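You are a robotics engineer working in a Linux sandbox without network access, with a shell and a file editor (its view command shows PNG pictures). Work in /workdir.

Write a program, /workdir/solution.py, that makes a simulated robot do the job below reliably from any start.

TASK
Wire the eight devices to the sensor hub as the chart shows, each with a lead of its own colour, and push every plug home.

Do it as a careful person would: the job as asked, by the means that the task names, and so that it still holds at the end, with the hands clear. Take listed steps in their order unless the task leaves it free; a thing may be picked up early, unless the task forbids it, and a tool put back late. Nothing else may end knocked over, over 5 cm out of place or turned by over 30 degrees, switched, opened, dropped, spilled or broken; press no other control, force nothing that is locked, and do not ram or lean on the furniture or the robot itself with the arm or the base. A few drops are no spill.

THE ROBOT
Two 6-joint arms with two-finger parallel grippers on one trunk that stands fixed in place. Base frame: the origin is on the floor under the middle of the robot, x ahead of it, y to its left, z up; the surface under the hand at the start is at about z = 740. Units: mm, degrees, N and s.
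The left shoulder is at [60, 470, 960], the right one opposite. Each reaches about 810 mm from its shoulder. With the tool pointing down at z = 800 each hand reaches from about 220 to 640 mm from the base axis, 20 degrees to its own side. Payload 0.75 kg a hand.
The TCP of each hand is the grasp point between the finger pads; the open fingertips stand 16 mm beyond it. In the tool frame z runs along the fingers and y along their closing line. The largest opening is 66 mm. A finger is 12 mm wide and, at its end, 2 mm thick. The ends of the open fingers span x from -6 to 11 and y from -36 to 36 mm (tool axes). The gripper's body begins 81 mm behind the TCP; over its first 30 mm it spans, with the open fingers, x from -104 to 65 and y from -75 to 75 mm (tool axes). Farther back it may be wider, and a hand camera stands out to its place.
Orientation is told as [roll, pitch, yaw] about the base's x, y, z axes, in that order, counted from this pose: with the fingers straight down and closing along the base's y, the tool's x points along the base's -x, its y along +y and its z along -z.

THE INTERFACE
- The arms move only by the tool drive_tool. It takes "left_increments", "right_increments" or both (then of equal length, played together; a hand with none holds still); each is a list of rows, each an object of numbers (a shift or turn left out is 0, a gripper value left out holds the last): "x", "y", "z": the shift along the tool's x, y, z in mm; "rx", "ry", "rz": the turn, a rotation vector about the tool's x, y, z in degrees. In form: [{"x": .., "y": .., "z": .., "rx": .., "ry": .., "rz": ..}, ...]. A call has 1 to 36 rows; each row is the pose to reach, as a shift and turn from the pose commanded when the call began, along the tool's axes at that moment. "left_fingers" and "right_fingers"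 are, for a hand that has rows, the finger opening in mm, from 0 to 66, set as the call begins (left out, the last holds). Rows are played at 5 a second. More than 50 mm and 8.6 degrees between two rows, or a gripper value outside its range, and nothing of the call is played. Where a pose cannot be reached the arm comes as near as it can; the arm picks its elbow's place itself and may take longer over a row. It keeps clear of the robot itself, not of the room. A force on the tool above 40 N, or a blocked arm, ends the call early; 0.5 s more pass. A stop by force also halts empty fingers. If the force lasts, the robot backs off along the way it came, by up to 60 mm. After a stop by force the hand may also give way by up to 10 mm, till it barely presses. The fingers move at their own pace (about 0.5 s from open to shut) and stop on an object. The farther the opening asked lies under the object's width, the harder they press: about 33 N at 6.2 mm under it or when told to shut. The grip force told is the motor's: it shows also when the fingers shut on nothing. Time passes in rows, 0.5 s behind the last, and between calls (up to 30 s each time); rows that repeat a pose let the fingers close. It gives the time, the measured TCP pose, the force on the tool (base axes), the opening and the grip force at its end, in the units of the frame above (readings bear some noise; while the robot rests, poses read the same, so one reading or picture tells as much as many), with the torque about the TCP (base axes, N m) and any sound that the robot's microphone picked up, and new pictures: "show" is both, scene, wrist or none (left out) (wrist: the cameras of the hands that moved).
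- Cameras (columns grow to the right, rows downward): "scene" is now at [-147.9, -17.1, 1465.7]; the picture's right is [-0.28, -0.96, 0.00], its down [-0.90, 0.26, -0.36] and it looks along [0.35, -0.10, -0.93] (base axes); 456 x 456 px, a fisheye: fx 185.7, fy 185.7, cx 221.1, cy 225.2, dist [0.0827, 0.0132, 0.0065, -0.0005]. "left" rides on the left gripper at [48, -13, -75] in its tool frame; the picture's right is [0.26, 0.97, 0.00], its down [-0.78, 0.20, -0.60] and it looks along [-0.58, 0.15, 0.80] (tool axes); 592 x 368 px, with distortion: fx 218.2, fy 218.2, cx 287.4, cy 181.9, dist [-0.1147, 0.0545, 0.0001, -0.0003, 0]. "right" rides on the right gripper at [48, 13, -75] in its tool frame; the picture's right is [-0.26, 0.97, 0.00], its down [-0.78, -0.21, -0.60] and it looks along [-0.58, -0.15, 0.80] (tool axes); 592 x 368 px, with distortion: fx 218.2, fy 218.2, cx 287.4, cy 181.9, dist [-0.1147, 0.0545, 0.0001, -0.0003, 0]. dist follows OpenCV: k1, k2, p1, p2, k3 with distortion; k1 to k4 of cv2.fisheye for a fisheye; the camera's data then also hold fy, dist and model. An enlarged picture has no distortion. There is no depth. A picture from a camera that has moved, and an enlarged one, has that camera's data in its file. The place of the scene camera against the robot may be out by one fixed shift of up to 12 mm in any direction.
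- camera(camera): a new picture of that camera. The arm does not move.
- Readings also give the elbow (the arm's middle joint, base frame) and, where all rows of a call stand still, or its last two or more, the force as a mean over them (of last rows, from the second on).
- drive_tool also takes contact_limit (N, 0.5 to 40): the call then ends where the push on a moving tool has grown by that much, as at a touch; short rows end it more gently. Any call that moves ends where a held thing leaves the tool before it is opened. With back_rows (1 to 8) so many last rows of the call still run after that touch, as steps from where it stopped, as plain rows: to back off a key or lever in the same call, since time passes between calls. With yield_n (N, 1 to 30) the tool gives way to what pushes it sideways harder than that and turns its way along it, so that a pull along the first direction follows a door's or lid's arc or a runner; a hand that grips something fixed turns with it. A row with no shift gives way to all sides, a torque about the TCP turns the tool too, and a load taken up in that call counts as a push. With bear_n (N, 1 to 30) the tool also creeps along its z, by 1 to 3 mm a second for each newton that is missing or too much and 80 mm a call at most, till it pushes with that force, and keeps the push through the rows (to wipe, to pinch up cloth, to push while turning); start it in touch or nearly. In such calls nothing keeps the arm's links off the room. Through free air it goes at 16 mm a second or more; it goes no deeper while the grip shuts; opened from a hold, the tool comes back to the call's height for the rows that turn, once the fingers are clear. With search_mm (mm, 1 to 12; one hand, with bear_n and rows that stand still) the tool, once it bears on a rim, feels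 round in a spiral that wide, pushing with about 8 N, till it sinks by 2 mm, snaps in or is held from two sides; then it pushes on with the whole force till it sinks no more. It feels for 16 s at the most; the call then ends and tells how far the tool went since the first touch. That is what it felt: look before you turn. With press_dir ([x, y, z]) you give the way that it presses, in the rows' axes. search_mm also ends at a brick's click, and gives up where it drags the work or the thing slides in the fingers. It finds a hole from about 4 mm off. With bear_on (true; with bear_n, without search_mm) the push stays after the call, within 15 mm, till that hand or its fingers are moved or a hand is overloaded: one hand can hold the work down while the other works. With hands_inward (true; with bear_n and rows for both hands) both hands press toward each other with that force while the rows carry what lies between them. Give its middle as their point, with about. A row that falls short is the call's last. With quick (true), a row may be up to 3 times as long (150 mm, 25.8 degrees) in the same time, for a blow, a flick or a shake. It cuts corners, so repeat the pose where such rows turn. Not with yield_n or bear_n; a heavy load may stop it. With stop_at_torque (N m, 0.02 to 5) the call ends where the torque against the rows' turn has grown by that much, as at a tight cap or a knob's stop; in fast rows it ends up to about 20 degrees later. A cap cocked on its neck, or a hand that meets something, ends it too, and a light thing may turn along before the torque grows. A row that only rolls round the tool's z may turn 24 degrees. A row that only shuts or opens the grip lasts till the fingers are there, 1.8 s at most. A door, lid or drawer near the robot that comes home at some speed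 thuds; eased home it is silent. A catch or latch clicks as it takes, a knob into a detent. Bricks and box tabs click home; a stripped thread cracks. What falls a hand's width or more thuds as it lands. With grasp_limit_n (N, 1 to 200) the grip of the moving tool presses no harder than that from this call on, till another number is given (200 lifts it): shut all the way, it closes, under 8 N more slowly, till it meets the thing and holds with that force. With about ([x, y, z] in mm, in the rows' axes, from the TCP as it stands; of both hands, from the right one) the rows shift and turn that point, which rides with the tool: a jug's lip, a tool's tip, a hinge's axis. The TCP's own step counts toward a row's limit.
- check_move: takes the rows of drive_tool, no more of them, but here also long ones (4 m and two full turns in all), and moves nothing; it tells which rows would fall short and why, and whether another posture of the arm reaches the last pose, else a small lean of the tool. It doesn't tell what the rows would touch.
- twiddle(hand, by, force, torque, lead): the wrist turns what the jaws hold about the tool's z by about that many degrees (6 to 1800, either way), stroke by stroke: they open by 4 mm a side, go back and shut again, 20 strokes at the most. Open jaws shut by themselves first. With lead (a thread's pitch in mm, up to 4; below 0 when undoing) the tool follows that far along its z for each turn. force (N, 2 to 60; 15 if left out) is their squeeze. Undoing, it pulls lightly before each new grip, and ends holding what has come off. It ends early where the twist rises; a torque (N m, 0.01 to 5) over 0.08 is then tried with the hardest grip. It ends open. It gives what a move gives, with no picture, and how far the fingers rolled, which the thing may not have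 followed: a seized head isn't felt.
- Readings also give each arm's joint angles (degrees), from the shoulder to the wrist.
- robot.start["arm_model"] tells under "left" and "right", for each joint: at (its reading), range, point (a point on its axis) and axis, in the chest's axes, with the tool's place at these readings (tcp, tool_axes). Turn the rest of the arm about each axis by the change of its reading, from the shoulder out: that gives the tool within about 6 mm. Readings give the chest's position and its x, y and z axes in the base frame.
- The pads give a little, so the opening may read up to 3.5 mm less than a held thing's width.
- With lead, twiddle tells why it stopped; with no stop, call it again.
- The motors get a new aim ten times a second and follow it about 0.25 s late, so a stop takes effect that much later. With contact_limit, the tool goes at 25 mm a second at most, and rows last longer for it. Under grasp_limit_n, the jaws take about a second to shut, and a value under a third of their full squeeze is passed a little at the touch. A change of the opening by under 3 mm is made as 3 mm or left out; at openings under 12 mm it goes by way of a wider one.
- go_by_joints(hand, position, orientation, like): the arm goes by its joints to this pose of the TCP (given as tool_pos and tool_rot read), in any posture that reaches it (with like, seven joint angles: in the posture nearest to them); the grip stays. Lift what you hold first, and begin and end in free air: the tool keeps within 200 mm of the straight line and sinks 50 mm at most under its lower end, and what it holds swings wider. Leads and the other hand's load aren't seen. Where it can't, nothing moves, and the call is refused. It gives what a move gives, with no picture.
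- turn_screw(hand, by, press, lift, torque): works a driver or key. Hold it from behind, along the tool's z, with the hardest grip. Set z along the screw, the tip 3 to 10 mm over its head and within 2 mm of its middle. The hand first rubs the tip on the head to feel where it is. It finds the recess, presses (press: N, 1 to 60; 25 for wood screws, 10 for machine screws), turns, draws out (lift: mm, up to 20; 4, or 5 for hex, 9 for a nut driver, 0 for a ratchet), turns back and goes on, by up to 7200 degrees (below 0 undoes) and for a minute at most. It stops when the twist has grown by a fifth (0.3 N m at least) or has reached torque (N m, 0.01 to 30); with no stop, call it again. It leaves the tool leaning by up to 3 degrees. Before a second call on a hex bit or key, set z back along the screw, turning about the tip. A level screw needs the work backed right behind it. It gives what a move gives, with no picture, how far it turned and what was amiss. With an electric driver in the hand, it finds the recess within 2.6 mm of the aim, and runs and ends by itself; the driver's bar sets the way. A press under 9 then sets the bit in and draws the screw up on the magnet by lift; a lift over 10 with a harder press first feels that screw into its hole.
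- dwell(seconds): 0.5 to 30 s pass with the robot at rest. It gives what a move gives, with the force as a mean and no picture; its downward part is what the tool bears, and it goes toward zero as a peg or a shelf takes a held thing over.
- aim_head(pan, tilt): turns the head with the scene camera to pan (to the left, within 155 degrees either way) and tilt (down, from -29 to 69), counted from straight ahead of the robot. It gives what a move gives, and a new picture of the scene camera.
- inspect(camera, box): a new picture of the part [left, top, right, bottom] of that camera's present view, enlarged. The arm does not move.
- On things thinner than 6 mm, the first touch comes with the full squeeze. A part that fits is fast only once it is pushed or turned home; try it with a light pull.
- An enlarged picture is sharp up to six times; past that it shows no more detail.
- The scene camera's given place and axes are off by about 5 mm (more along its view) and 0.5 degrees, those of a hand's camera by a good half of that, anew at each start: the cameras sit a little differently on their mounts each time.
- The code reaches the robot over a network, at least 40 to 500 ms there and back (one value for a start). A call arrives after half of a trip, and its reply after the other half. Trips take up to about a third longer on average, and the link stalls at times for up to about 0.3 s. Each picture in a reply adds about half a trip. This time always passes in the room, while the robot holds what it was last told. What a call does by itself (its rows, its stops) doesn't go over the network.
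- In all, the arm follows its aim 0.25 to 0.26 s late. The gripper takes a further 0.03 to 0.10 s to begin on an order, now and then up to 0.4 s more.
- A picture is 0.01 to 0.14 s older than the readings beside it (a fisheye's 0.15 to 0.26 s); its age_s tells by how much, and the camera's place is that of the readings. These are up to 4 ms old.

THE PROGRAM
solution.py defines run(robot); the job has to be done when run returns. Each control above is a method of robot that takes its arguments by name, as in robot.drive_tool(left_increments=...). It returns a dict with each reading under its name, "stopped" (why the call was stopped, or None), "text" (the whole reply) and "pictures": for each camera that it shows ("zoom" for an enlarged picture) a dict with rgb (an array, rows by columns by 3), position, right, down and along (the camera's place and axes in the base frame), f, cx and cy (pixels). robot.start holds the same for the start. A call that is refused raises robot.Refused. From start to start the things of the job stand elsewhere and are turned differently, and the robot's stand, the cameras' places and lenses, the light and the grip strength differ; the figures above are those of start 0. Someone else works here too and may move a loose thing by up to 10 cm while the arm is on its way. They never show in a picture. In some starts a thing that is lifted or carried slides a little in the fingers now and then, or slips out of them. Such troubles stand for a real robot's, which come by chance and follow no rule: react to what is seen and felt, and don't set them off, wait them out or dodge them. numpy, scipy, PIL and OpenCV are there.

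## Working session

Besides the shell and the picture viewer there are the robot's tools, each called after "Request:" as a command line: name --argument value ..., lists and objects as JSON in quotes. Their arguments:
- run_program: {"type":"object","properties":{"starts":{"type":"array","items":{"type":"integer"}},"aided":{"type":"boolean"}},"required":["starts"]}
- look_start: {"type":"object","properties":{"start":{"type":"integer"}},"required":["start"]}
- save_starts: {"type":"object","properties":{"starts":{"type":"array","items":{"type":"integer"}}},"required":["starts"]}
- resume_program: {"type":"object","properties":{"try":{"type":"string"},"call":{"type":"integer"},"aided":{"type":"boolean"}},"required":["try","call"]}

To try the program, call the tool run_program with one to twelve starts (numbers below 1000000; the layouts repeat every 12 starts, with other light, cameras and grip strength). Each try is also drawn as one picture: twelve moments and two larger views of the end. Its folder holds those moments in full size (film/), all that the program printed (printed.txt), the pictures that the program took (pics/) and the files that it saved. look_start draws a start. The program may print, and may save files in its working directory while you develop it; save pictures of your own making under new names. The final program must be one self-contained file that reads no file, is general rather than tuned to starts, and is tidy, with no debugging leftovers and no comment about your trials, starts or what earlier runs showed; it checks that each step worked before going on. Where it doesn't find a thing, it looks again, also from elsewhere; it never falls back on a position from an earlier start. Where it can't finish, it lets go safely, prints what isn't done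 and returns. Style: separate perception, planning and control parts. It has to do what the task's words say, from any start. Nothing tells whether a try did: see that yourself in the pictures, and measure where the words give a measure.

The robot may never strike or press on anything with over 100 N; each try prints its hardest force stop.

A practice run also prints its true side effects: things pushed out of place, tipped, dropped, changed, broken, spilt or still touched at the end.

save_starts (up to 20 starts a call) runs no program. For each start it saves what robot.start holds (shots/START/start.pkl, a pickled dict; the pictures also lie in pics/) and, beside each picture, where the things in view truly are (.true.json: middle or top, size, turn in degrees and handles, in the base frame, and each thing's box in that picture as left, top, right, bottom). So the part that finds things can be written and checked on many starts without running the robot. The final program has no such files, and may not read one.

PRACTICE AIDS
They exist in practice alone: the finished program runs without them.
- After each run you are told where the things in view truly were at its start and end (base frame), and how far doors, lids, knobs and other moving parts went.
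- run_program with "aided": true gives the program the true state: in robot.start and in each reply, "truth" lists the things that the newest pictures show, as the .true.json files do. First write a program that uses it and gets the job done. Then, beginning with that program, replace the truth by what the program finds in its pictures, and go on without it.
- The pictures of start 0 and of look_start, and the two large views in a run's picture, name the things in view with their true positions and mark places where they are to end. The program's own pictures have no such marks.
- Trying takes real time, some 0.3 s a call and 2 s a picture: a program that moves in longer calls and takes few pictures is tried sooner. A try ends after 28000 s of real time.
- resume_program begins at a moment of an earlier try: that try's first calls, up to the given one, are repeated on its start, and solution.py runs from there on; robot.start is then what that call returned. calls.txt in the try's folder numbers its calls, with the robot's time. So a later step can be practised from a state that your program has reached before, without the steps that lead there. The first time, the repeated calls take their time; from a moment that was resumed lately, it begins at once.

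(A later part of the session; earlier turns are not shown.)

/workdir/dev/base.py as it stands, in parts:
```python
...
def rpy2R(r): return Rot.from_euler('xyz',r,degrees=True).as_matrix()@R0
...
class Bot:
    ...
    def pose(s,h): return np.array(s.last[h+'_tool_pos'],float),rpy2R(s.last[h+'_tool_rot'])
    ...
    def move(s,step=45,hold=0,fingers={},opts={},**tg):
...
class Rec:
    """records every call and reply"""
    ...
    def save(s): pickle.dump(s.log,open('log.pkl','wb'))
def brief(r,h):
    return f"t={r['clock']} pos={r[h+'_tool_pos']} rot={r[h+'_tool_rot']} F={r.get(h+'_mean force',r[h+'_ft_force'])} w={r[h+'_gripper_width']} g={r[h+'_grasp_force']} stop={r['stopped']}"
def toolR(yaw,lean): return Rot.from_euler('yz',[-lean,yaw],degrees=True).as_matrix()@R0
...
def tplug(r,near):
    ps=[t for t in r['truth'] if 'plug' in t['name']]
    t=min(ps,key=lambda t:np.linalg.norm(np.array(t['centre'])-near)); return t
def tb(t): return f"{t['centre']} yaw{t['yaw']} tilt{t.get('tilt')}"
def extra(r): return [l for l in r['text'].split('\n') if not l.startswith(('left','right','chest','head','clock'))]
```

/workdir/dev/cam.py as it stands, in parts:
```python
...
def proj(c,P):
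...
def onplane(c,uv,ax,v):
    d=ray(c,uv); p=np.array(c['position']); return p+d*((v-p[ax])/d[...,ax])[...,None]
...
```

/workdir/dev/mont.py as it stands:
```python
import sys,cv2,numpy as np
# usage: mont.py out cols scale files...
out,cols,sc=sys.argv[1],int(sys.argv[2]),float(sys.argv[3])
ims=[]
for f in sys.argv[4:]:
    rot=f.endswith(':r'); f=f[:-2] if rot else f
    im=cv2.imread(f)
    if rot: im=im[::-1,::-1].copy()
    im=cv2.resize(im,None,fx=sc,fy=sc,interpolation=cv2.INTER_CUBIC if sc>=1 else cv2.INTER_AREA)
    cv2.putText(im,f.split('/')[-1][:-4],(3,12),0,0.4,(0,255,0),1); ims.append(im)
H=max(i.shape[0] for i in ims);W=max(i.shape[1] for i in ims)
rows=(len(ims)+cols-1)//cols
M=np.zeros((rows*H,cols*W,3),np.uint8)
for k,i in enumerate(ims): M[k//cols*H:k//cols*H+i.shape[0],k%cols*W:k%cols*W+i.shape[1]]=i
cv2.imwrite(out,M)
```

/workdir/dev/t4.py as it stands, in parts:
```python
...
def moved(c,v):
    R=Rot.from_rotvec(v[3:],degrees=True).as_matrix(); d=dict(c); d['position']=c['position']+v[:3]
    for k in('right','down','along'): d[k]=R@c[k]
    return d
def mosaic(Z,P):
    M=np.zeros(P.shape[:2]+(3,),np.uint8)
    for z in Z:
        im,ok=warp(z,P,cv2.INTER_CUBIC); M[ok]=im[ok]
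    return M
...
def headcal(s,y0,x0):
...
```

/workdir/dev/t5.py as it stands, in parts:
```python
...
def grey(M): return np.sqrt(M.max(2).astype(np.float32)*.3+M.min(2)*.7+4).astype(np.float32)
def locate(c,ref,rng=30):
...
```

```bash
cd /workdir; cat dev/base.py > solution.py; cat >> solution.py <<'EOF'
def run(robot):
    robot=Rec(robot); b=Bot(robot); h='left'; f=open('out.txt','w')
    def say(s=''):
        r=b.last; print(len(robot.log)-1,s,brief(r,h)[:-10 if not r['stopped'] else None],tb(tplug(r,b.pose(h)[0])),extra(r),file=f,flush=True)
    R=toolR(1,20)
    d=(R.T@[1,0,0]).tolist()
    b.last=robot.drive_tool(left_increments=[{}]*10,bear_n=20,search_mm=4,press_dir=d); say('search')
    robot.inspect(camera=h,box=[235,100,355,220])
    b.last=robot.drive_tool(left_increments=[{}]*10,bear_n=25,press_dir=d); say('bear')
    robot.inspect(camera=h,box=[235,100,355,220])
    robot.save()
EOF
cat > dev/t7.py <<'EOF'
import sys; sys.path.insert(0,'dev')
from base import *
np.set_printoptions(suppress=True,linewidth=200)
A=pickle.load(open('shots/0/start.pkl','rb'))['arm_model']
JI=[0,1,3,4,5,6]
def fk(h,q):
    m=A[h]; R=np.eye(3); t=np.zeros(3); ax=[];pt=[]
    for j,a in zip(JI,q):
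        w=R@np.array(m['axis'][j])/np.linalg.norm(m['axis'][j]); p=R@m['point'][j]+t; ax.append(w); pt.append(p)
        D=Rot.from_rotvec(w*np.radians(a-m['at'][j])).as_matrix(); R=D@R; t=D@(t-p)+p
    p=R@m['tcp']+t; J=np.array([np.r_[np.cross(w,p-o),w] for w,o in zip(ax,pt)]).T
    return p+[0,0,960],R@np.array(m['tool_axes']).T,J
def ik(h,q,p,R):
    q=np.array(q,float)
    for i in range(8):
        p1,R1,J=fk(h,q); q+=np.degrees(np.linalg.solve(J,np.r_[p-p1,Rot.from_matrix(R@R1.T).as_rotvec()]))
    return q
if __name__=='__main__':
  D={'left':[],'right':[]}
  for run in('005','006','008'):
    L=pickle.load(open(f'runs/{run}_start0/log.pkl','rb'))
    cmd={h:(np.array(L[0][2][h+'_tool_pos']),rpy2R(L[0][2][h+'_tool_rot'])) for h in D} if run!='008' else {'left':(np.array([460.,205,810]),toolR(0,20))}
    for n,k,r in L[1:]:
        if n!='drive_tool' or r['stopped']: continue
        for h in cmd:
            if h+'_increments' not in k: continue
            w=k[h+'_increments'][-1]; p,R=cmd[h]; cmd[h]=(p+R@[w['x'],w['y'],w['z']],R@Rot.from_rotvec([w['rx'],w['ry'],w['rz']],degrees=True).as_matrix())
            q=np.array(r[h+'_joint angles'])[JI]; p1,R1,J=fk(h,q); pm=np.array(r[h+'_tool_pos']); Rm=rpy2R(r[h+'_tool_rot'])
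            dq=np.degrees(np.linalg.solve(J,np.r_[cmd[h][0]-pm,Rot.from_matrix(cmd[h][1]@Rm.T).as_rotvec()]))
            tau=-J.T@np.r_[np.array(r.get(h+'_mean force',r[h+'_ft_force']))/1000,r[h+'_moment']]
            D[h].append(np.r_[dq,tau]); 
            if h=='left':print(run,(p1-pm).round(1),dq.round(2),tau.round(2))
  for h in D:
    d=np.array(D[h]); print(h,[ (np.polyfit(d[:,j],d[:,6+j],1).round(3).tolist(),np.corrcoef(d[:,j],d[:,6+j])[0,1].round(2).item()) for j in range(6)])
EOF
python3 dev/t7.py
```

```text
005 [-0.2  0.4 -0.2] [-0.14 -0.47  0.94 -1.11 -0.11  1.08] [-0.4   0.08  2.56  0.2   1.32  0.02]
005 [0.2 0.  0.4] [-0.02  0.3  -0.26 -1.96  0.2   1.56] [ 0.06 -0.25 -2.62 -0.32 -1.19 -0.1 ]
005 [0.2 0.1 0.4] [ 0.32  0.34 -0.45 -0.56  0.37  0.84] [ 0.56 -0.03 -2.62 -0.02 -1.36  0.15]
005 [-0.4  0.3 -0.3] [ 0.19  0.2  -0.32 -0.29  0.18  0.71] [ 0.72 -0.38 -3.04 -0.06 -1.72  0.18]
005 [0.  0.5 0. ] [ 0.1   0.2  -0.3  -0.07  0.02 -0.09] [ 0.8  -0.66 -3.46 -0.35 -2.4  -0.08]
005 [-0.1 -0.2 -0.3] [ 0.16  0.35 -0.91 -0.12  0.29 -0.34] [ 1.53 -1.46 -4.04 -0.16 -3.1  -0.07]
005 [ 0.1 -0.5  0.6] [ 0.11 -1.34  0.51 -0.59  0.07  0.04] [-0.91 -0.48  3.18 -0.02  2.24 -0.16]
005 [ 0.2 -0.1  0.2] [-0.11 -1.05  0.54 -1.1  -0.06  0.37] [-0.26 -0.74  2.69  0.02  1.58 -0.17]
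005 [ 0.  -0.5  0.3] [-0.15 -0.64  0.34 -2.21 -0.12  1.52] [-0.42 -1.21  2.05  0.04  1.16 -0.03]
006 [-0.3  0.1  0.1] [-0.28 -0.49  0.7  -0.71 -0.06  0.24] [-0.41  0.11  2.72 -0.07  1.49 -0.13]
006 [0.4 0.2 0.6] [-0.27  0.05 -0.2  -1.15  0.07  0.61] [-0.23 -0.62 -3.12 -0.16 -1.76 -0.1 ]
006 [ 0.  -0.3  0.2] [-0.29  0.09 -0.35 -1.04  0.11  0.51] [-0.45 -0.8  -3.19 -0.22 -1.68 -0.08]
006 [-0.3 -0.   0.4] [ 0.22  0.39 -0.41 -0.33  0.04  0.55] [ 0.85 -0.69 -3.41 -0.16 -1.87  0.06]
006 [-0.2 -0.4  0.3] [-0.08  0.07  0.25 -0.72 -0.55  0.86] [ 0.43 -0.41 -3.14 -0.29 -1.81  0.  ]
006 [ 0.3 -0.1  0.5] [-0.22  0.03  0.24 -0.67 -0.55  0.67] [ 0.49 -0.37 -3.1  -0.27 -1.82  0.01]
006 [-0.2 -0.1  0.4] [-0.21 -0.04  0.34 -0.72 -0.51  0.64] [ 0.16 -0.04 -1.55 -0.16 -0.96 -0.01]
006 [0.4 0.1 0.5] [ 0.3   0.17  0.97 -0.77 -0.41  0.85] [-0.02  2.01  1.69  0.24  0.36  0.04]
006 [ 0.1 -0.5  0. ] [ 0.32  0.19  0.81 -0.77 -0.49  0.83] [0.32 1.95 2.29 0.38 0.63 0.05]
006 [ 0.5 -0.5  0.5] [ 0.29  0.2   0.45 -0.47 -0.25  0.56] [ 0.67  0.74 -0.6   0.12 -0.57  0.06]
008 [0.  0.1 0.2] [-0.08  0.32 -0.82 -0.02  0.5   0.48] [ 0.66 -0.83 -3.92 -0.03 -2.24  0.16]
008 [-0.1 -0.5  0.3] [-0.25  0.55 -1.15  0.34  0.46 -0.72] [ 0.18 -1.11 -3.93 -0.46 -2.14 -0.12]
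008 [0.4 0.3 0.2] [-0.39  0.36 -0.73  0.29  0.21 -0.48] [ 0.42 -0.93 -3.94 -0.3  -2.26 -0.04]
008 [ 0.2 -0.6  0.5] [-0.38  0.15 -0.27  0.22 -0.05 -0.45] [ 0.25 -0.18 -1.78 -0.12 -1.19 -0.05]
008 [0.3 0.2 0.4] [-0.36 -0.08  0.18  0.08 -0.02 -0.28] [-0.9   0.78  1.44 -0.12  0.72 -0.06]
008 [0.5 0.1 0.7] [-0.39 -0.36  0.39  0.05 -0.08 -0.21] [-0.54  0.89  2.63  0.06  1.42 -0.06]
008 [-0.4 -0.4  0.1] [-0.3  -0.   -0.3   0.24  0.17 -0.34] [ 0.34 -0.64 -1.82 -0.11 -0.98 -0.04]
008 [-0.3 -0.3  0.3] [-0.38  0.33 -0.89  0.24  0.35 -0.47] [ 0.56 -0.71 -3.49 -0.19 -2.06 -0.02]
008 [ 0.2  0.5 -0.5] [-0.33  0.44 -0.82  0.09  0.23 -0.37] [ 0.12 -0.95 -4.   -0.4  -2.3  -0.06]
008 [-0.4 -0.3  0. ] [-0.34  0.28 -0.73  0.12  0.3  -0.41] [ 0.24 -0.57 -3.6  -0.34 -2.17 -0.08]
008 [-0.1  0.6 -0.2] [-0.5   0.4  -0.91 -0.08  0.05 -0.43] [ 0.07 -1.36 -4.79 -0.45 -2.72 -0.07]
008 [-0.2  0.4 -0.5] [-0.69  0.54 -1.23 -0.16  0.03 -0.39] [-0.2  -0.6  -5.04 -0.54 -3.08 -0.08]
008 [ 0.1  0.5 -0. ] [-0.89  0.56 -1.47 -0.29 -0.08 -0.53] [-1.31 -1.08 -5.71 -0.93 -3.29 -0.13]
008 [-0.4 -0.1  0.2] [-1.07  0.53 -1.55 -0.48 -0.26 -0.5 ] [-0.44 -1.5  -6.59 -0.77 -3.83 -0.11]
008 [-0.5  0.3 -0.5] [-1.27  0.5  -1.74 -0.65 -0.32 -0.42] [-0.59 -1.29 -6.78 -0.83 -4.01 -0.13]
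008 [-0.1 -0.3  0.6] [-1.51  0.46 -1.85 -0.81 -0.47 -0.47] [-1.32 -1.56 -7.56 -1.12 -4.43 -0.18]
008 [-0.3 -0.4  0.3] [-1.71  0.49 -1.97 -0.87 -0.78 -0.63] [-1.41 -1.73 -8.47 -1.22 -5.05 -0.17]
008 [-0.1 -0.  -0.4] [-1.92  0.18 -1.82 -1.07 -1.04 -0.53] [-1.78 -2.62 -9.38 -1.4  -5.42 -0.18]
left [([0.972, 0.27], 0.74), ([-0.504, -0.463], -0.24), ([3.703, -1.043], 0.93), ([0.004, -0.282], 0.01), ([1.108, -1.45], 0.2), ([0.075, -0.058], 0.52)]
right [([1.373, 0.141], 0.43), ([0.22, -0.386], 0.24), ([3.804, 0.054], 0.68), ([-0.038, -0.104], -0.21), ([1.931, -0.725], 0.43), ([0.024, -0.041], 0.12)]
```

Request:
resume_program --try "008_start0" --call 26 --aided true

```text
start 0: the program ran to its end; ended at 51 s after 4 calls; force stops 2, the hardest at 40 N; side effects: io plugb is still touched; picture: runs/009_start0/film.png
truly, at the start (base frame, mm): yellow lead middle [328.0, 282.0, 743.0]; yellow plug middle [436.0, 346.0, 747.0], turned -70.0 degrees; yellow plug middle [452.0, 303.0, 747.0], turned -70.0 degrees; grey lead middle [332.0, 206.0, 743.0]; grey plug middle [452.0, 251.0, 747.0], turned -80.0 degrees; grey plug middle [460.0, 206.0, 747.0], turned -80.0 degrees; yellow lead middle [291.0, 91.0, 743.0]; yellow plug middle [413.0, 134.0, 747.0], turned -81.0 degrees; yellow plug middle [421.0, 89.0, 747.0], turned -81.0 degrees; grey lead middle [371.0, 56.0, 744.0]; grey lead middle [292.0, -121.0, 743.0]; grey plug middle [408.0, -67.0, 747.0], turned -73.0 degrees; grey plug middle [420.0, -111.0, 747.0], turned -80.0 degrees; yellow lead middle [339.0, -184.0, 743.0]; yellow plug middle [467.0, -152.0, 747.0], turned -85.0 degrees; yellow plug middle [465.0, -197.0, 747.0], turned -86.0 degrees
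truly, at the end (base frame, mm): yellow lead middle [328.0, 282.0, 743.0]; yellow plug middle [436.0, 346.0, 747.0], turned -70.0 degrees; yellow plug middle [452.0, 303.0, 747.0], turned -70.0 degrees; grey lead middle [386.0, 168.0, 750.0]; grey plug middle [495.0, 243.0, 747.0], turned -67.0 degrees; grey plug middle [517.0, 147.0, 764.0], turned -93.0 degrees; yellow lead middle [291.0, 91.0, 743.0]; yellow plug middle [413.0, 136.0, 747.0], turned -79.0 degrees; yellow plug middle [421.0, 89.0, 747.0], turned -81.0 degrees; grey lead middle [371.0, 56.0, 744.0]; grey plug middle [494.0, 31.0, 747.0], turned -111.0 degrees; grey lead middle [292.0, -121.0, 743.0]; grey plug middle [408.0, -67.0, 747.0], turned -73.0 degrees; yellow lead middle [339.0, -184.0, 743.0]; grey lead middle [306.0, -346.0, 743.0]; yellow lead middle [273.0, -430.0, 743.0]
```

```bash
cd /workdir; cat runs/009_start0/out.txt; python3 dev/mont.py /tmp/m2.png 4 0.9 $(ls runs/008_start0/pics/*zoom.png runs/009_start0/pics/*zoom.png | sed 's/$/:r/')
```

```text
1 search t=47.3 pos=[510.3, 160.3, 793.1] rot=[1.6, -15.1, -2.0] F=[-18.33, 5.58, 0.52] w=13.3 g=32.8 stop=stopped in row 10 (left hand): the force on the tool passed its limit at 40 N (the readings are from after the stop); the commanded pose is now the measured one [517.0, 163.0, 780.0] yaw-92.0 tilt83 ['the left tool went since the first touch: [1.0, -2.2, 2.5]', 'stops so far: 1, the hardest at 40 N', 'stopped in row 10 (left hand): the force on the tool passed its limit at 40 N (the readings are from after the stop); the commanded pose is now the measured one']
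3 bear t=50.3 pos=[511.0, 142.8, 778.0] rot=[2.6, -11.2, -3.7] F=[-21.84, 11.01, 4.13] w=13.3 g=33.0 stop=stopped in row 8 (left hand): the force on the tool passed its limit at 40 N (the readings are from after the stop); the commanded pose is now the measured one [517.0, 146.0, 764.0] yaw-93.0 tilt79 ['stops so far: 2, the hardest at 40 N', 'stopped in row 8 (left hand): the force on the tool passed its limit at 40 N (the readings are from after the stop); the commanded pose is now the measured one']
```

View /tmp/m2.png

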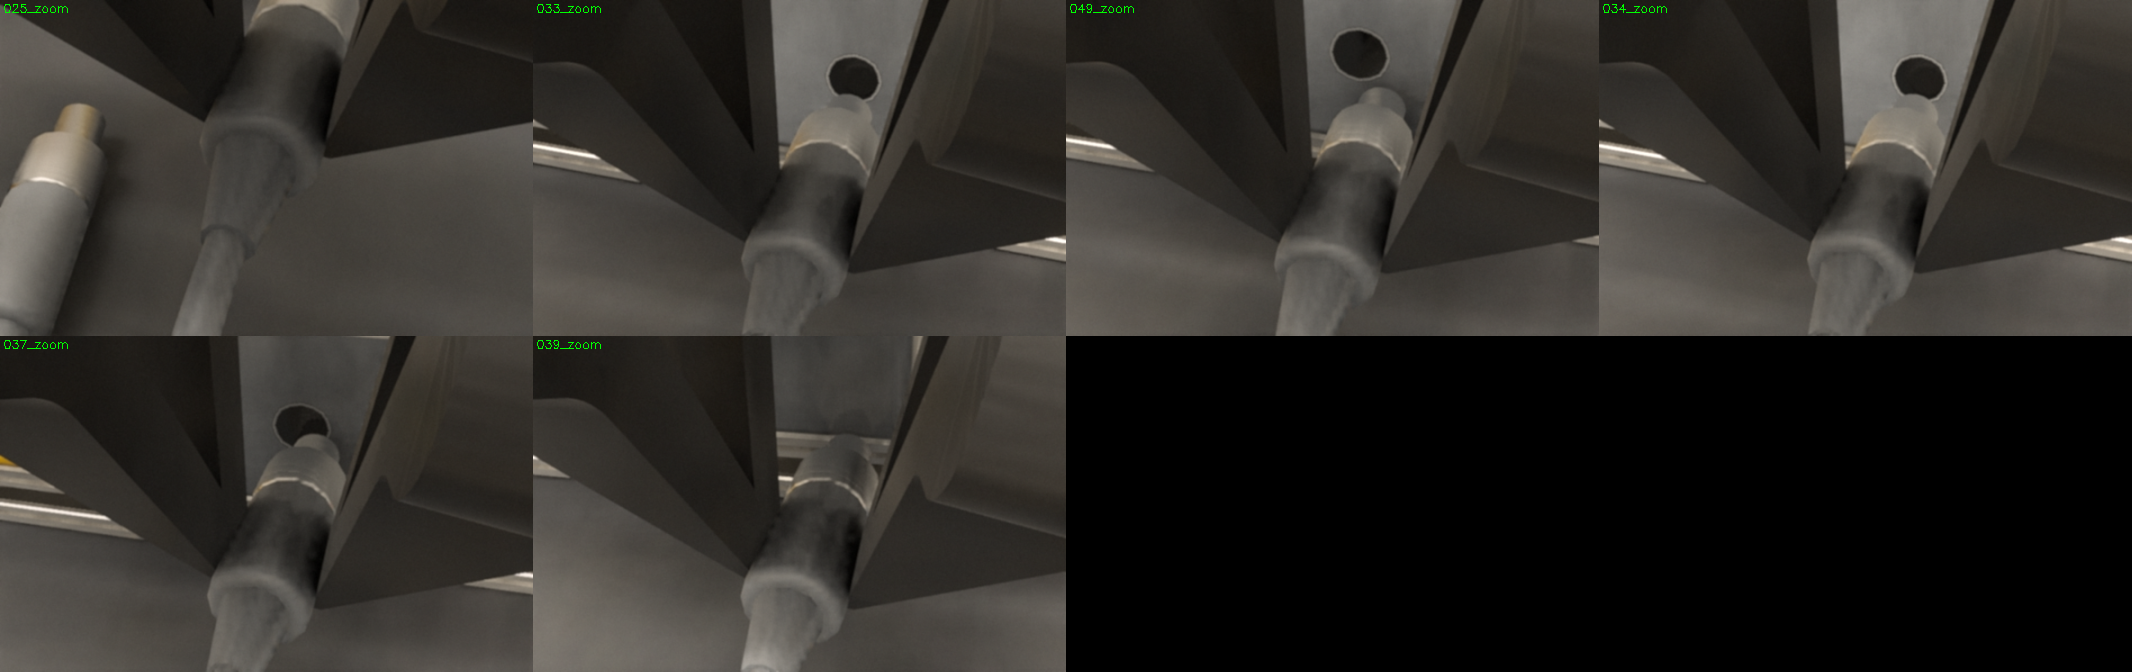

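```bash
cd /workdir; sed -n '/^JI=/,/^if __name__/p' dev/t7.py | grep -v '^if __name__' > dev/kin.py; cat dev/base.py dev/kin.py > solution.py; cat >> solution.py <<'EOF'
def run(robot):
    global A
    A=robot.start['arm_model']
    robot=Rec(robot); b=Bot(robot); R=toolR(0,20)
    P={'left':np.array([470.,200,805]),'right':np.array([470.,-60,805])}
    b.move(**{h:(P[h]+[-60,0,60],R) for h in P}); b.move(**{h:(P[h],R) for h in P},hold=2)
    q0={h:ik(h,np.array(b.last[h+'_joint angles'])[JI],P[h],R) for h in P}
    sc=np.array([.1,.15,.12,.2,.2,.2])
    seq=list(range(1,11))+list(range(9,-11,-1))+list(range(-9,11))+[0,-10,0,10,4,-4,4,-4]
    cm=[]
    for i,k in enumerate(seq):
        tg={h:fk(h,q0[h]+sc*k)[:2] for h in P}
        b.move(**tg,hold=1 if i<50 else 0); cm.append((len(robot.log)-1,{h:q0[h]+sc*k for h in P}))
        if i in(9,13,17,21,25,29,33,37,41,45,49):
            robot.camera(camera='left')
        if i in (49,51,53): b.last=robot.dwell(seconds=3); cm.append((len(robot.log)-1,{h:q0[h]+sc*k for h in P}))
    pickle.dump(cm,open('cm.pkl','wb')); robot.save()
EOF
cat > dev/t8.py <<'EOF'
import sys; sys.path.insert(0,'dev')
from t7 import *
run=sys.argv[1]
L=pickle.load(open(f'runs/{run}/log.pkl','rb')); cm=pickle.load(open(f'runs/{run}/cm.pkl','rb'))
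im=np.full((2*330,6*260,3),255,np.uint8)
for a,h in enumerate(('left','right')):
    C=np.array([c[h] for i,c in cm]); Q=np.array([ik(h,c[h],np.array(L[i][2][h+'_tool_pos']),rpy2R(L[i][2][h+'_tool_rot'])) for i,c in cm])
    print(h,C[-1].round(1)); print((C-Q)[[8,9,28,29,48,49]+list(range(50,len(C)))].round(2))
    for j in range(6):
        c0=C[:50,j].mean(); s=120/np.ptp(C[:,j])*2
        pts=np.c_[130+260*j+(C[:50,j]-c0)*s,165+330*a-(Q[:50,j]-c0)*s].astype(np.int32)
        cv2.line(im,(10+260*j,285+330*a),(250+260*j,45+330*a),(200,200,200)); cv2.polylines(im,[pts],False,(255,0,0))
        for p in pts: cv2.circle(im,tuple(map(int,p)),2,(0,0,255),-1)
cv2.imwrite('/tmp/m.png',im)
import t5
Z,v,e=t5.headcal(0,-38,542); ref=t5.grey(t5.mosaic(Z,t5.PF))
for n,k,r in L:
    if n=='camera':
        c=t5.moved(r['pictures']['left'],np.array([-545,30,0,0,0,0.])); o=t5.locate(c,ref); c2=t5.moved(c,o[0])
        p=np.array([0,195,780.]); print(o[0].round(1),o[1],(t5.onplane(c,t5.proj(c2,p),0,0)-p).round(2))
EOF
```

```text
(no output)
```

Request:
run_program --starts '[0]' --aided true

```text
start 0: the program ran to its end; ended at 96 s after 74 calls; force stops 0; side effects: none; picture: runs/010_start0/film.png
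truly, at the start (base frame, mm): yellow lead middle [328.0, 282.0, 743.0]; yellow plug middle [436.0, 346.0, 747.0], turned -70.0 degrees; yellow plug middle [452.0, 303.0, 747.0], turned -70.0 degrees; grey lead middle [332.0, 206.0, 743.0]; grey plug middle [452.0, 251.0, 747.0], turned -80.0 degrees; grey plug middle [460.0, 206.0, 747.0], turned -80.0 degrees; yellow lead middle [291.0, 91.0, 743.0]; yellow plug middle [413.0, 134.0, 747.0], turned -81.0 degrees; yellow plug middle [421.0, 89.0, 747.0], turned -81.0 degrees; grey lead middle [371.0, 56.0, 744.0]; grey lead middle [292.0, -121.0, 743.0]; grey plug middle [408.0, -67.0, 747.0], turned -73.0 degrees; grey plug middle [420.0, -111.0, 747.0], turned -80.0 degrees; yellow lead middle [339.0, -184.0, 743.0]; yellow plug middle [467.0, -152.0, 747.0], turned -85.0 degrees; yellow plug middle [465.0, -197.0, 747.0], turned -86.0 degrees
truly, at the end (base frame, mm): yellow lead middle [328.0, 282.0, 743.0]; yellow plug middle [436.0, 346.0, 747.0], turned -70.0 degrees; yellow plug middle [452.0, 303.0, 747.0], turned -70.0 degrees; grey lead middle [332.0, 206.0, 743.0]; grey plug middle [452.0, 251.0, 747.0], turned -80.0 degrees; grey plug middle [460.0, 206.0, 747.0], turned -80.0 degrees; yellow lead middle [291.0, 91.0, 743.0]; yellow plug middle [413.0, 134.0, 747.0], turned -81.0 degrees; yellow plug middle [421.0, 89.0, 747.0], turned -81.0 degrees; grey lead middle [371.0, 56.0, 744.0]; grey plug middle [494.0, 31.0, 747.0], turned -111.0 degrees; grey plug middle [478.0, -11.0, 747.0], turned -114.0 degrees; grey lead middle [292.0, -121.0, 743.0]; grey plug middle [408.0, -67.0, 747.0], turned -73.0 degrees; grey plug middle [420.0, -111.0, 747.0], turned -80.0 degrees; yellow lead middle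 [339.0, -184.0, 743.0]
```

```bash
cd /workdir; python3 dev/t8.py 010_start0 2>&1 | grep -v Warn
```

```text
  uv=proj(c,P).astype(np.float32); im=cv2.remap(c['rgb'],uv[...,0],uv[...,1],interp,borderValue=0)
left [ 37.9  30.5  98.5 -22.   35.1  53.2]
[[ 0.19  0.28  0.5  -0.59  0.09  0.44]
 [ 0.17  0.24  0.68 -0.51 -0.31  0.61]
 [-0.17 -1.13 -0.22 -1.17 -0.26  0.57]
 [-0.23 -1.04 -0.26 -0.34 -0.01  0.46]
 [ 0.24  0.45  0.38 -0.66 -0.08  0.55]
 [ 0.17  0.25  0.53 -0.42 -0.37  0.6 ]
 [ 0.1   0.24  0.39 -0.5  -0.28  0.67]
 [-0.35 -1.04 -0.24 -0.83 -0.51  0.18]
 [-0.27 -1.08 -0.53 -0.75  0.07 -0.14]
 [-0.24 -1.04 -0.35 -0.77  0.09  0.05]
 [ 0.1   0.47  0.45 -0.42  0.28  0.82]
 [-0.09  0.48  0.81 -0.27 -0.3   0.33]
 [-0.13  0.4   0.75 -0.36 -0.41  0.24]
 [-0.29 -0.46  0.04 -1.03 -0.68  0.28]
 [-0.28 -0.88 -0.38 -0.44 -0.5  -0.27]
 [ 0.15  0.42  0.55 -0.35 -0.33  0.62]
 [-0.18 -0.79 -0.3  -1.01 -0.45  0.33]]
right [ 49.8  46.9  66.8 -19.8  52.8  59.1]
[[ 0.33  0.17  0.6   0.01 -0.08  0.49]
 [ 0.28  0.17  0.68 -0.02 -0.12  0.55]
 [-0.26 -1.53  0.77 -0.62 -0.87  0.23]
 [-0.34 -1.52  0.76 -0.46 -0.37  0.19]
 [ 0.36  0.01  0.79 -0.22 -0.41  0.38]
 [ 0.31  0.04  0.78 -0.29 -0.54  0.45]
 [ 0.3  -0.02  0.75 -0.27 -0.45  0.4 ]
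 [-0.23 -1.57  0.12 -0.55 -0.6  -0.16]
 [-0.05 -1.56  0.19 -0.46 -0.54  0.38]
 [-0.02 -1.43  0.38 -0.39 -0.49  0.26]
 [ 0.39 -0.1   1.3  -0.06 -0.06  0.72]
 [ 0.29  0.23  0.74  0.28  0.1   0.31]
 [ 0.29  0.15  0.65 -0.08 -0.21  0.3 ]
 [-0.09 -0.72  0.07 -0.63 -0.42  0.48]
 [-0.14 -1.44 -0.21 -0.55 -0.02  0.18]
 [ 0.3  -0.3   0.33 -0.11 -0.01  0.51]
 [-0.1  -1.33 -0.31 -0.45 -0.16  0.25]]
[ 8.7  2.3 -3.5  3.4 -0.4 -1.8] 16 [ 0.   -2.46  0.  ]
[ 8.8  1.5 -2.7  3.4 -0.2 -1.7] 14 [ 0.   -2.   -0.31]
[ 8.8  1.8 -3.3  3.4 -0.4 -1.8] 15 [ 0.   -2.41 -0.26]
[ 8.6  1.4 -2.8  3.4 -0.3 -1.8] 15 [ 0.   -2.62 -0.63]
[ 8.8  0.9 -3.   3.4 -0.4 -1.7] 14 [ 0.   -3.05 -1.28]
[ 8.2  0.7 -4.2  3.3 -1.  -1.7] 11 [ 0.   -3.58 -2.56]
[ 8.6  0.1 -3.9  3.5 -0.8 -1.3] 11 [ 0.   -4.1  -2.34]
[ 9.   0.3 -3.2  3.5 -0.3 -1.3] 12 [ 0.   -3.95 -1.66]
[ 9.   1.8 -3.1  3.4 -0.3 -1.7] 13 [ 0.   -3.68 -1.13]
[ 8.7  2.  -3.   3.4 -0.3 -1.8] 14 [ 0.   -3.02 -0.54]
[ 8.3  2.8 -3.6  3.3 -0.5 -2. ] 17 [ 0.   -2.27  0.12]
```

View /tmp/m.png

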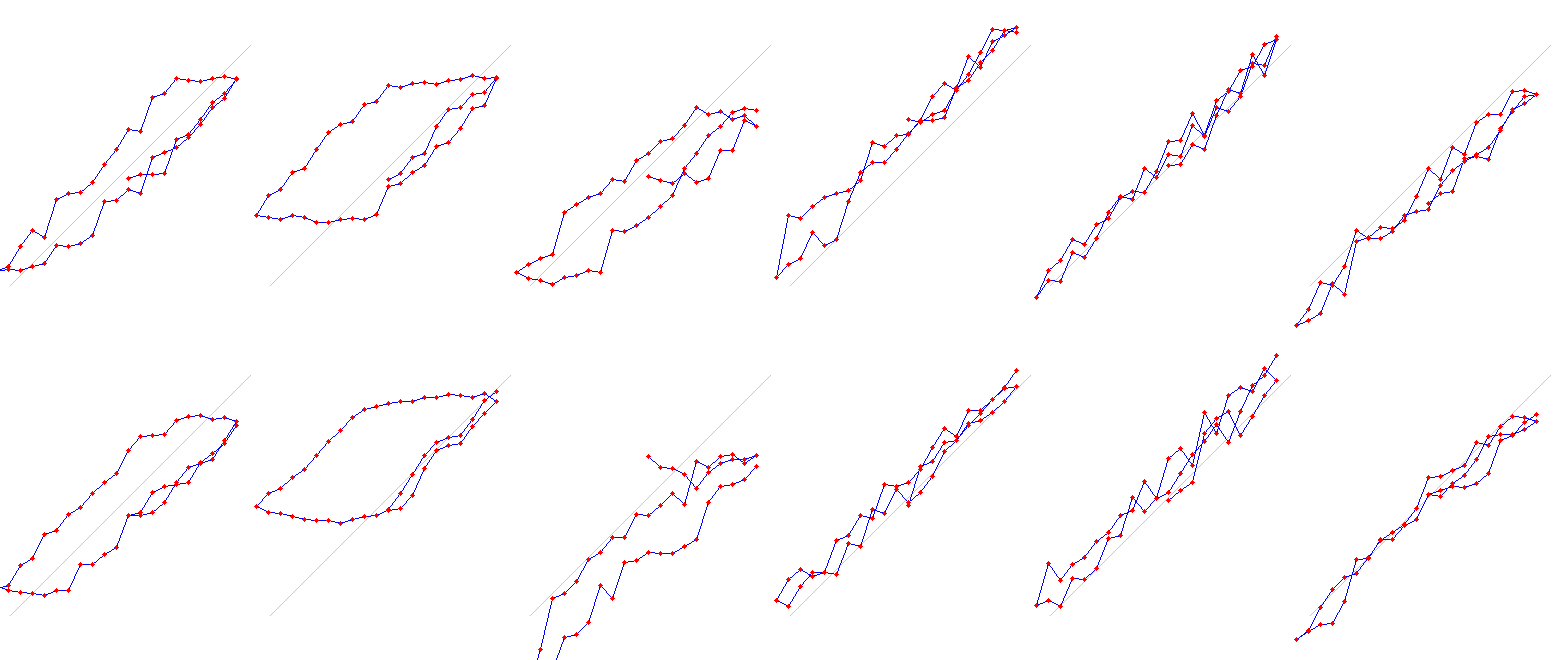

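```bash
cd /workdir; cat > dev/t9.py <<'EOF'
import sys; sys.path.insert(0,'dev')
import warnings; warnings.simplefilter('ignore')
from t7 import *
run='010_start0'
L=pickle.load(open(f'runs/{run}/log.pkl','rb')); cm=pickle.load(open(f'runs/{run}/cm.pkl','rb'))
h='left'
for i,c in cm[8:34]:
    r=L[i][2]; q=np.array(r[h+'_joint angles'])[JI]; p,R,J=fk(h,q)
    print((c[h]-q).round(1),'pose-fk',(r[h+'_tool_pos']-p).round(1),Rot.from_matrix(rpy2R(r[h+'_tool_rot'])@R.T).as_rotvec(degrees=True).round(2),r[h+'_ft_force'])
import t5
from scipy.optimize import least_squares
Z,v,e=t5.headcal(0,-38,542); ref=t5.grey(t5.mosaic(Z,t5.PF)); ob=[]
for n,k,r in L:
    if n=='camera':
        c=t5.moved(r['pictures']['left'],np.array([-545,30,0,0,0,0.])); o=t5.locate(c,ref); ob.append((c,o[4],o[5]))
f=lambda w:np.concatenate([(t5.proj(t5.moved(c,w),P)-U).ravel() for c,P,U in ob])
w=least_squares(f,np.zeros(6),loss='soft_l1').x; print(w.round(2))
for c,P,U in ob: print(np.median(t5.onplane(t5.moved(c,w),U,0,0)-P,0).round(2),end=' ')
EOF
python3 dev/t9.py
```

```text
[ 0.2  0.3  0.6 -0.6  0.1  0.5] pose-fk [-0.4  0.1 -0.3] [-0.    0.04  0.02] [2.8, -1.4, 3.6]
[ 0.2  0.2  0.6 -0.5 -0.2  0.6] pose-fk [ 0.2 -0.5  0.4] [-0.03 -0.02 -0.02] [0.4, 1.1, 2.0]
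[ 0.1  0.1  0.5 -0.8 -0.4  0.4] pose-fk [-0.  -0.3  0.1] [ 0.03 -0.06 -0.09] [-0.5, 1.9, 2.0]
[ 0.  -0.1  0.3 -0.9 -0.2  0.2] pose-fk [-0.1 -0.3 -0.1] [-0.    0.01 -0.01] [2.4, -2.1, 0.7]
[-0.1 -0.2  0.2 -0.7 -0.4  0.3] pose-fk [-0.2 -0.1 -0. ] [-0.02  0.   -0.07] [0.1, -0.2, 0.2]
[-0.2 -0.4  0.1 -0.5 -0.2  0.1] pose-fk [-0.2 -0.2  0.2] [-0.03  0.02 -0.03] [3.2, -1.5, -1.7]
[-0.3 -0.5 -0.  -0.6 -0.3  0.2] pose-fk [-0.2 -0.   0.4] [-0.   -0.07 -0.02] [1.7, -1.9, -2.1]
[-0.3 -0.6 -0.  -0.7  0.1  0.3] pose-fk [-0.3 -0.2 -0.3] [-0.03  0.07 -0.07] [1.6, -1.0, -3.2]
[-0.4 -0.7 -0.1 -0.8 -0.4  0.2] pose-fk [ 0.1  0.2 -0.1] [-0.    0.02  0.11] [-3.3, 1.8, -4.4]
[-0.2 -0.9 -0.1 -0.6 -0.2  0.5] pose-fk [-0.1  0.2  0. ] [-0.01  0.01  0.05] [-1.0, 1.0, -4.3]
[-0.3 -1.  -0.1 -0.7 -0.4  0.3] pose-fk [ 0.1  0.1 -0. ] [-0.01 -0.06  0.12] [-2.5, 1.3, -4.3]
[-0.2 -1.  -0.2 -0.7 -0.1  0.3] pose-fk [-0.  -0.6  0.2] [-0.06 -0.02 -0.05] [1.2, -1.9, -5.0]
[-0.3 -1.  -0.  -0.7 -0.   0.4] pose-fk [ 0.1  0.6 -0.7] [ 0.01  0.06 -0.03] [3.2, -2.7, -4.8]
[-0.1 -1.1 -0.2 -1.1 -0.1  0.6] pose-fk [-0.5 -0.1  0.1] [0.04 0.01 0.02] [-2.6, 0.1, -5.2]
[-0.2 -1.1 -0.2 -0.5 -0.2  0.1] pose-fk [-0.3  0.2 -0.3] [ 0.04  0.09 -0.05] [-0.5, 0.3, -4.6]
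[-0.3 -1.2 -0.3 -0.7 -0.1  0.3] pose-fk [0.3 0.2 0.1] [ 0.   -0.05  0.04] [-0.2, -1.7, -5.8]
[-0.3 -1.1 -0.3 -0.8 -0.2  0.1] pose-fk [-0.2 -0.1 -0.1] [ 0.01 -0.   -0.04] [-1.9, -0.2, -6.3]
[-0.1 -1.1 -0.3 -0.9 -0.1  0.7] pose-fk [-0.1 -0.2  0.2] [-0.03 -0.03 -0.08] [1.2, -0.7, -4.7]
[-0.2 -1.1 -0.2 -1.  -0.3  0.5] pose-fk [ 0.1 -0.7  0.4] [-0.04 -0.06  0.01] [-1.5, 1.6, -4.4]
[-0.2 -1.1 -0.2 -1.1 -0.2  0.8] pose-fk [ 0.2 -0.2  0.2] [ 0.01 -0.09 -0.01] [-0.2, -1.1, -4.2]
[-0.2 -1.1 -0.2 -1.2 -0.2  0.6] pose-fk [-0.   0.4 -0.3] [0.03 0.04 0.04] [0.0, 0.1, -5.3]
[-0.2 -1.1 -0.2 -0.4 -0.1  0.5] pose-fk [-0.1 -0.5  0.1] [-0.07 -0.07 -0.08] [1.8, -1.1, -4.0]
[-0.1 -0.9  0.  -0.5 -0.1  0.5] pose-fk [-0.3 -0.1  0.1] [ 0.02 -0.05 -0.05] [-0.2, -1.2, -3.7]
[ 0.  -0.7  0.1 -0.3  0.2  0.2] pose-fk [-0.5  0.2 -0.5] [0.07 0.08 0.  ] [6.7, -3.7, -3.6]
[ 0.1 -0.5  0.2 -0.6 -0.1  0.5] pose-fk [-0.5 -0.2 -0.7] [ 0.08  0.05 -0.02] [3.5, -3.2, -1.3]
[ 0.1 -0.4  0.3 -0.3  0.1  0.4] pose-fk [ 0.4  0.2 -0.2] [ 0.06 -0.09 -0.04] [5.8, -3.8, -1.1]
[ 9.28  0.77 -2.59  3.4  -0.12 -1.45]
[ 0.   -0.5   0.13] [ 0.   -0.05 -0.15] [ 0.   -0.04 -0.01] [ 0.    0.2  -0.01] [ 0.    0.55 -0.07] [ 0.    0.77 -0.29] [ 0.    0.32 -0.06] [ 0.   -0.01  0.06] [ 0.   -0.29  0.12] [ 0.   -0.41 -0.  ] [ 0.   -0.44  0.1 ] 
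```

```bash
cd /workdir; cat > dev/ctl.py <<'EOF'
KJ=np.array([1.2,4.6,4.5,1.0,2.3,.6])
class Fine:
    def __init__(s,b,h):
        s.b=b; s.h=h
        s.x=np.array([[0,.23],[-.5,.72],[.15,.45],[0,.1],[0,.05],[0,.08]]); s.P=np.array([np.diag([.3,.1])**2]*6)
    def q(s): return np.array(s.b.last[s.h+'_joint angles'])[JI]
    def dq(s,J,a,b): return np.degrees(np.linalg.solve(J,np.r_[a[0]-b[0],Rot.from_matrix(a[1]@b[1].T).as_rotvec()]))
    def go(s,p,R,F=(0,0,0),lever=(0,0,0),learn=True,hold=1,step=45,**kw):
        b,h=s.b,s.h; m=b.pose(h); p=np.array(p,float); q=s.q(); J0=fk(h,q)[2]; q1=ik(h,q,p,R); J=fk(h,q1)[2]
        d=s.dq((J+J0)/2,(p,R),m); e=s.dq(J0,b.cmd[h],m)
        edge=s.x[:,0]+np.sign(d)*s.x[:,1]; held=np.clip(e,s.x[:,0]-s.x[:,1],s.x[:,0]+s.x[:,1])
        a=np.clip(np.abs(d)/.05,0,1); F=np.array(F,float)
        lead=a*edge+(1-a)*held+J.T@np.r_[F/1000,np.cross(lever,F)/1000]/KJ
        t=J@np.radians(lead)
        r=b.move(**{h:(p+t[:3],Rot.from_rotvec(t[3:]).as_matrix()@R)},hold=hold,step=step,**kw)
        m1=b.pose(h); mv=s.dq(J,m1,m); e=s.dq(J,b.cmd[h],m1); s.e=e
        if learn:
            far=np.linalg.norm(m1[0]-m[0])
            for j in range(6):
                s.P[j]+=np.diag([.03**2+(.004*far)**2,(.001*far)**2])
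                if abs(mv[j])>.06 or j>2:
                    H=np.array([1,np.sign(mv[j])]); K=s.P[j]@H/(H@s.P[j]@H+.07**2); s.x[j]+=K*(e[j]-H@s.x[j]); s.P[j]-=np.outer(K,H@s.P[j])
        return r
EOF
cat dev/base.py dev/kin.py dev/ctl.py > solution.py; cat >> solution.py <<'EOF'
def run(robot):
    global A
    A=pickle.load(open('/workdir/shots/0/start.pkl','rb'))['arm_model']
    robot=Rec(robot); b=Bot(robot); h='left'; f=open('out.txt','w'); c=Fine(b,h)
    def say(s=''):
        r=b.last; print(len(robot.log)-1,s,brief(r,h)[:-10 if not r['stopped'] else None],tb(tplug(r,b.pose(h)[0])),c.e.round(1),extra(r),file=f,flush=True)
    R=toolR(1,20); b.cmd[h]=(np.array([460.,205,810]),toolR(0,20)); off=[]
    for p in([480,165,800],[490,163,793],[494,163,793],[497.3,162.5,793.4],[500.6,163.3,792.6]):
        c.go(p,R); say(p); off.append(tplug(b.last,p)['centre']-b.pose(h)[0])
    off=np.mean(off[1:],0); print(off,file=f)
    for dy,dz in((0,0),(1,0),(-1,0),(0,1),(0,-1),(2,0),(-2,0),(0,2),(0,-2)):
        P=np.array([518,165+dy,780+dz])-off; out=[]
        for x in(-14,-8,-4,-2,0,2,4):
            c.go(P+[x,0,0],R,learn=x<0); out.append((b.pose(h)[0]-P+[0,dy,dz]).round(1).tolist())
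        print((dy,dz),out,b.last['left_ft_force'],extra(b.last),file=f,flush=True)
        if (dy,dz)==(0,0): robot.inspect(camera=h,box=[235,100,355,220])
        c.go(b.pose(h)[0]+[-9,0,0],R,learn=False,step=4)
    print(c.x.round(2).tolist(),file=f)
    robot.save()
EOF

```

```text
(no output)
```

Request:
resume_program --try "007_start0" --call 19 --aided true

```text
start 0: the program ran to its end; ended at 137 s after 78 calls; force stops 0; side effects: io plugb is still touched; picture: runs/011_start0/film.png
truly, at the start (base frame, mm): yellow lead middle [328.0, 282.0, 743.0]; yellow plug middle [436.0, 346.0, 747.0], turned -70.0 degrees; yellow plug middle [452.0, 303.0, 747.0], turned -70.0 degrees; grey lead middle [332.0, 206.0, 743.0]; grey plug middle [452.0, 251.0, 747.0], turned -80.0 degrees; grey plug middle [460.0, 206.0, 747.0], turned -80.0 degrees; yellow lead middle [291.0, 91.0, 743.0]; yellow plug middle [413.0, 134.0, 747.0], turned -81.0 degrees; yellow plug middle [421.0, 89.0, 747.0], turned -81.0 degrees; grey lead middle [371.0, 56.0, 744.0]; grey lead middle [292.0, -121.0, 743.0]; grey plug middle [408.0, -67.0, 747.0], turned -73.0 degrees; grey plug middle [420.0, -111.0, 747.0], turned -80.0 degrees; yellow lead middle [339.0, -184.0, 743.0]; yellow plug middle [467.0, -152.0, 747.0], turned -85.0 degrees; yellow plug middle [465.0, -197.0, 747.0], turned -86.0 degrees
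truly, at the end (base frame, mm): yellow lead middle [328.0, 282.0, 743.0]; yellow plug middle [436.0, 346.0, 747.0], turned -70.0 degrees; yellow plug middle [452.0, 303.0, 747.0], turned -70.0 degrees; grey lead middle [384.0, 186.0, 750.0]; grey plug middle [506.0, 239.0, 747.0], turned -75.0 degrees; grey plug middle [509.0, 165.0, 777.0], turned -91.0 degrees; yellow lead middle [291.0, 91.0, 743.0]; yellow plug middle [413.0, 134.0, 747.0], turned -81.0 degrees; yellow plug middle [421.0, 89.0, 747.0], turned -81.0 degrees; grey lead middle [371.0, 56.0, 744.0]; grey plug middle [494.0, 31.0, 747.0], turned -111.0 degrees; grey lead middle [292.0, -121.0, 743.0]; grey plug middle [408.0, -67.0, 747.0], turned -73.0 degrees; grey plug middle [420.0, -111.0, 747.0], turned -80.0 degrees; yellow lead middle [339.0, -184.0, 743.0]; grey lead middle [306.0, -346.0, 743.0]
```

```bash
cd /workdir; cat runs/011_start0/out.txt
```

```text
1 [480, 165, 800] t=29.5 pos=[476.9, 163.5, 799.8] rot=[-0.2, -19.9, 0.7] F=[-8.9, 8.8, 2.3] w=13.3 g=33.1 [486.0, 165.0, 787.0] yaw-90.0 tilt90 [-0.   0.5 -0.8 -0.1  0.4  0.2] []
2 [490, 163, 793] t=30.8 pos=[490.9, 165.8, 792.9] rot=[-0.2, -20.1, 1.3] F=[-10.0, 7.2, 1.5] w=13.3 g=32.9 [500.0, 167.0, 780.0] yaw-89.0 tilt90 [-0.1  0.7 -1.3 -0.   0.9 -0.1] []
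3 [494, 163, 793] t=32.1 pos=[494.7, 162.6, 793.0] rot=[-0.2, -20.1, 1.3] F=[-10.5, 8.0, 2.6] w=13.3 g=32.9 [504.0, 164.0, 780.0] yaw-89.0 tilt90 [-0.   0.6 -1.1 -0.   0.8 -0.3] []
4 [497.3, 162.5, 793.4] t=33.5 pos=[497.4, 161.8, 793.1] rot=[0.5, -19.9, 0.6] F=[-10.5, 8.7, 2.1] w=13.3 g=32.9 [506.0, 164.0, 780.0] yaw-90.0 tilt89 [-0.3  0.3 -0.6  0.1  0.2 -0. ] []
5 [500.6, 163.3, 792.6] t=34.8 pos=[500.1, 162.7, 792.8] rot=[0.1, -19.8, 0.8] F=[-10.3, 7.2, 2.8] w=13.3 g=33.1 [509.0, 164.0, 780.0] yaw-90.0 tilt89 [-0.2  0.4 -0.7 -0.2  0.1  0.2] []
[  8.975   1.525 -12.95 ]
(0, 0) [[-11.9, 1.7, 0.0], [-9.1, -0.1, -0.2], [-4.3, -0.4, -0.4], [-1.7, -0.8, 0.0], [-0.4, 0.2, 0.5], [0.4, -1.4, -0.4], [0.4, -1.7, -0.5]] [-12.5, 8.6, 1.5] []
(1, 0) [[-12.5, 3.4, -0.2], [-8.4, 1.3, 0.3], [-4.4, 0.7, 0.9], [-3.1, 1.8, -0.5], [-0.6, 0.7, -0.1], [0.2, 0.5, -1.1], [0.1, 0.0, -2.2]] [-15.3, 9.1, 3.9] []
(-1, 0) [[-13.8, 0.0, -1.0], [-8.6, -1.3, -0.7], [-4.8, -0.4, -0.6], [-2.1, 0.2, -0.2], [-0.1, -1.3, 0.2], [-0.0, -1.7, -0.7], [0.3, -2.3, -1.8]] [-14.0, 9.9, 2.7] []
(0, 1) [[-13.1, -0.3, 1.3], [-6.8, -0.3, 1.8], [-4.5, -1.3, 0.9], [-1.7, -0.4, 0.3], [-0.6, -0.4, 0.8], [0.9, -0.5, 1.4], [1.4, -0.6, 1.3]] [-17.2, 11.1, 5.8] []
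(0, -1) [[-13.3, -0.5, -1.2], [-7.0, -0.2, -0.9], [-4.4, -0.1, -0.5], [-1.9, 0.0, -0.8], [-0.1, 0.2, -1.5], [0.1, -0.6, -2.4], [0.4, -1.1, -3.1]] [-14.2, 8.6, 4.0] []
(2, 0) [[-14.3, 2.9, -0.4], [-8.0, 2.6, 0.2], [-4.2, 2.4, -0.2], [-1.5, 2.4, -1.2], [0.1, 1.4, 0.1], [0.2, 1.1, -0.4], [0.3, 1.0, -0.4]] [-15.1, 10.1, 3.4] []
(-2, 0) [[-14.2, -1.9, 0.2], [-7.4, -1.4, -0.2], [-4.1, -2.9, 0.1], [-1.7, -1.6, 0.5], [-0.2, -2.7, -0.2], [-0.1, -3.0, -0.6], [0.1, -3.8, -1.8]] [-13.8, 9.2, 2.6] []
(0, 2) [[-14.5, 0.0, 1.6], [-8.5, -0.1, 2.3], [-4.3, -1.1, 2.3], [-2.2, -0.7, 1.8], [0.8, -0.2, 1.5], [1.5, -0.3, 1.3], [2.0, -0.2, 1.4]] [-13.8, 9.4, 4.2] []
(0, -2) [[-13.7, -0.1, -2.5], [-7.1, 0.3, -2.9], [-4.9, -0.7, -2.7], [-2.0, -1.1, -1.4], [-0.1, 0.5, -2.4], [-0.0, 0.3, -2.6], [-0.0, -0.6, -3.8]] [-12.3, 7.4, 3.7] []
[[-0.06, 0.25], [-0.5, 0.77], [0.02, 0.5], [-0.04, 0.04], [-0.02, 0.04], [-0.11, 0.2]]
```

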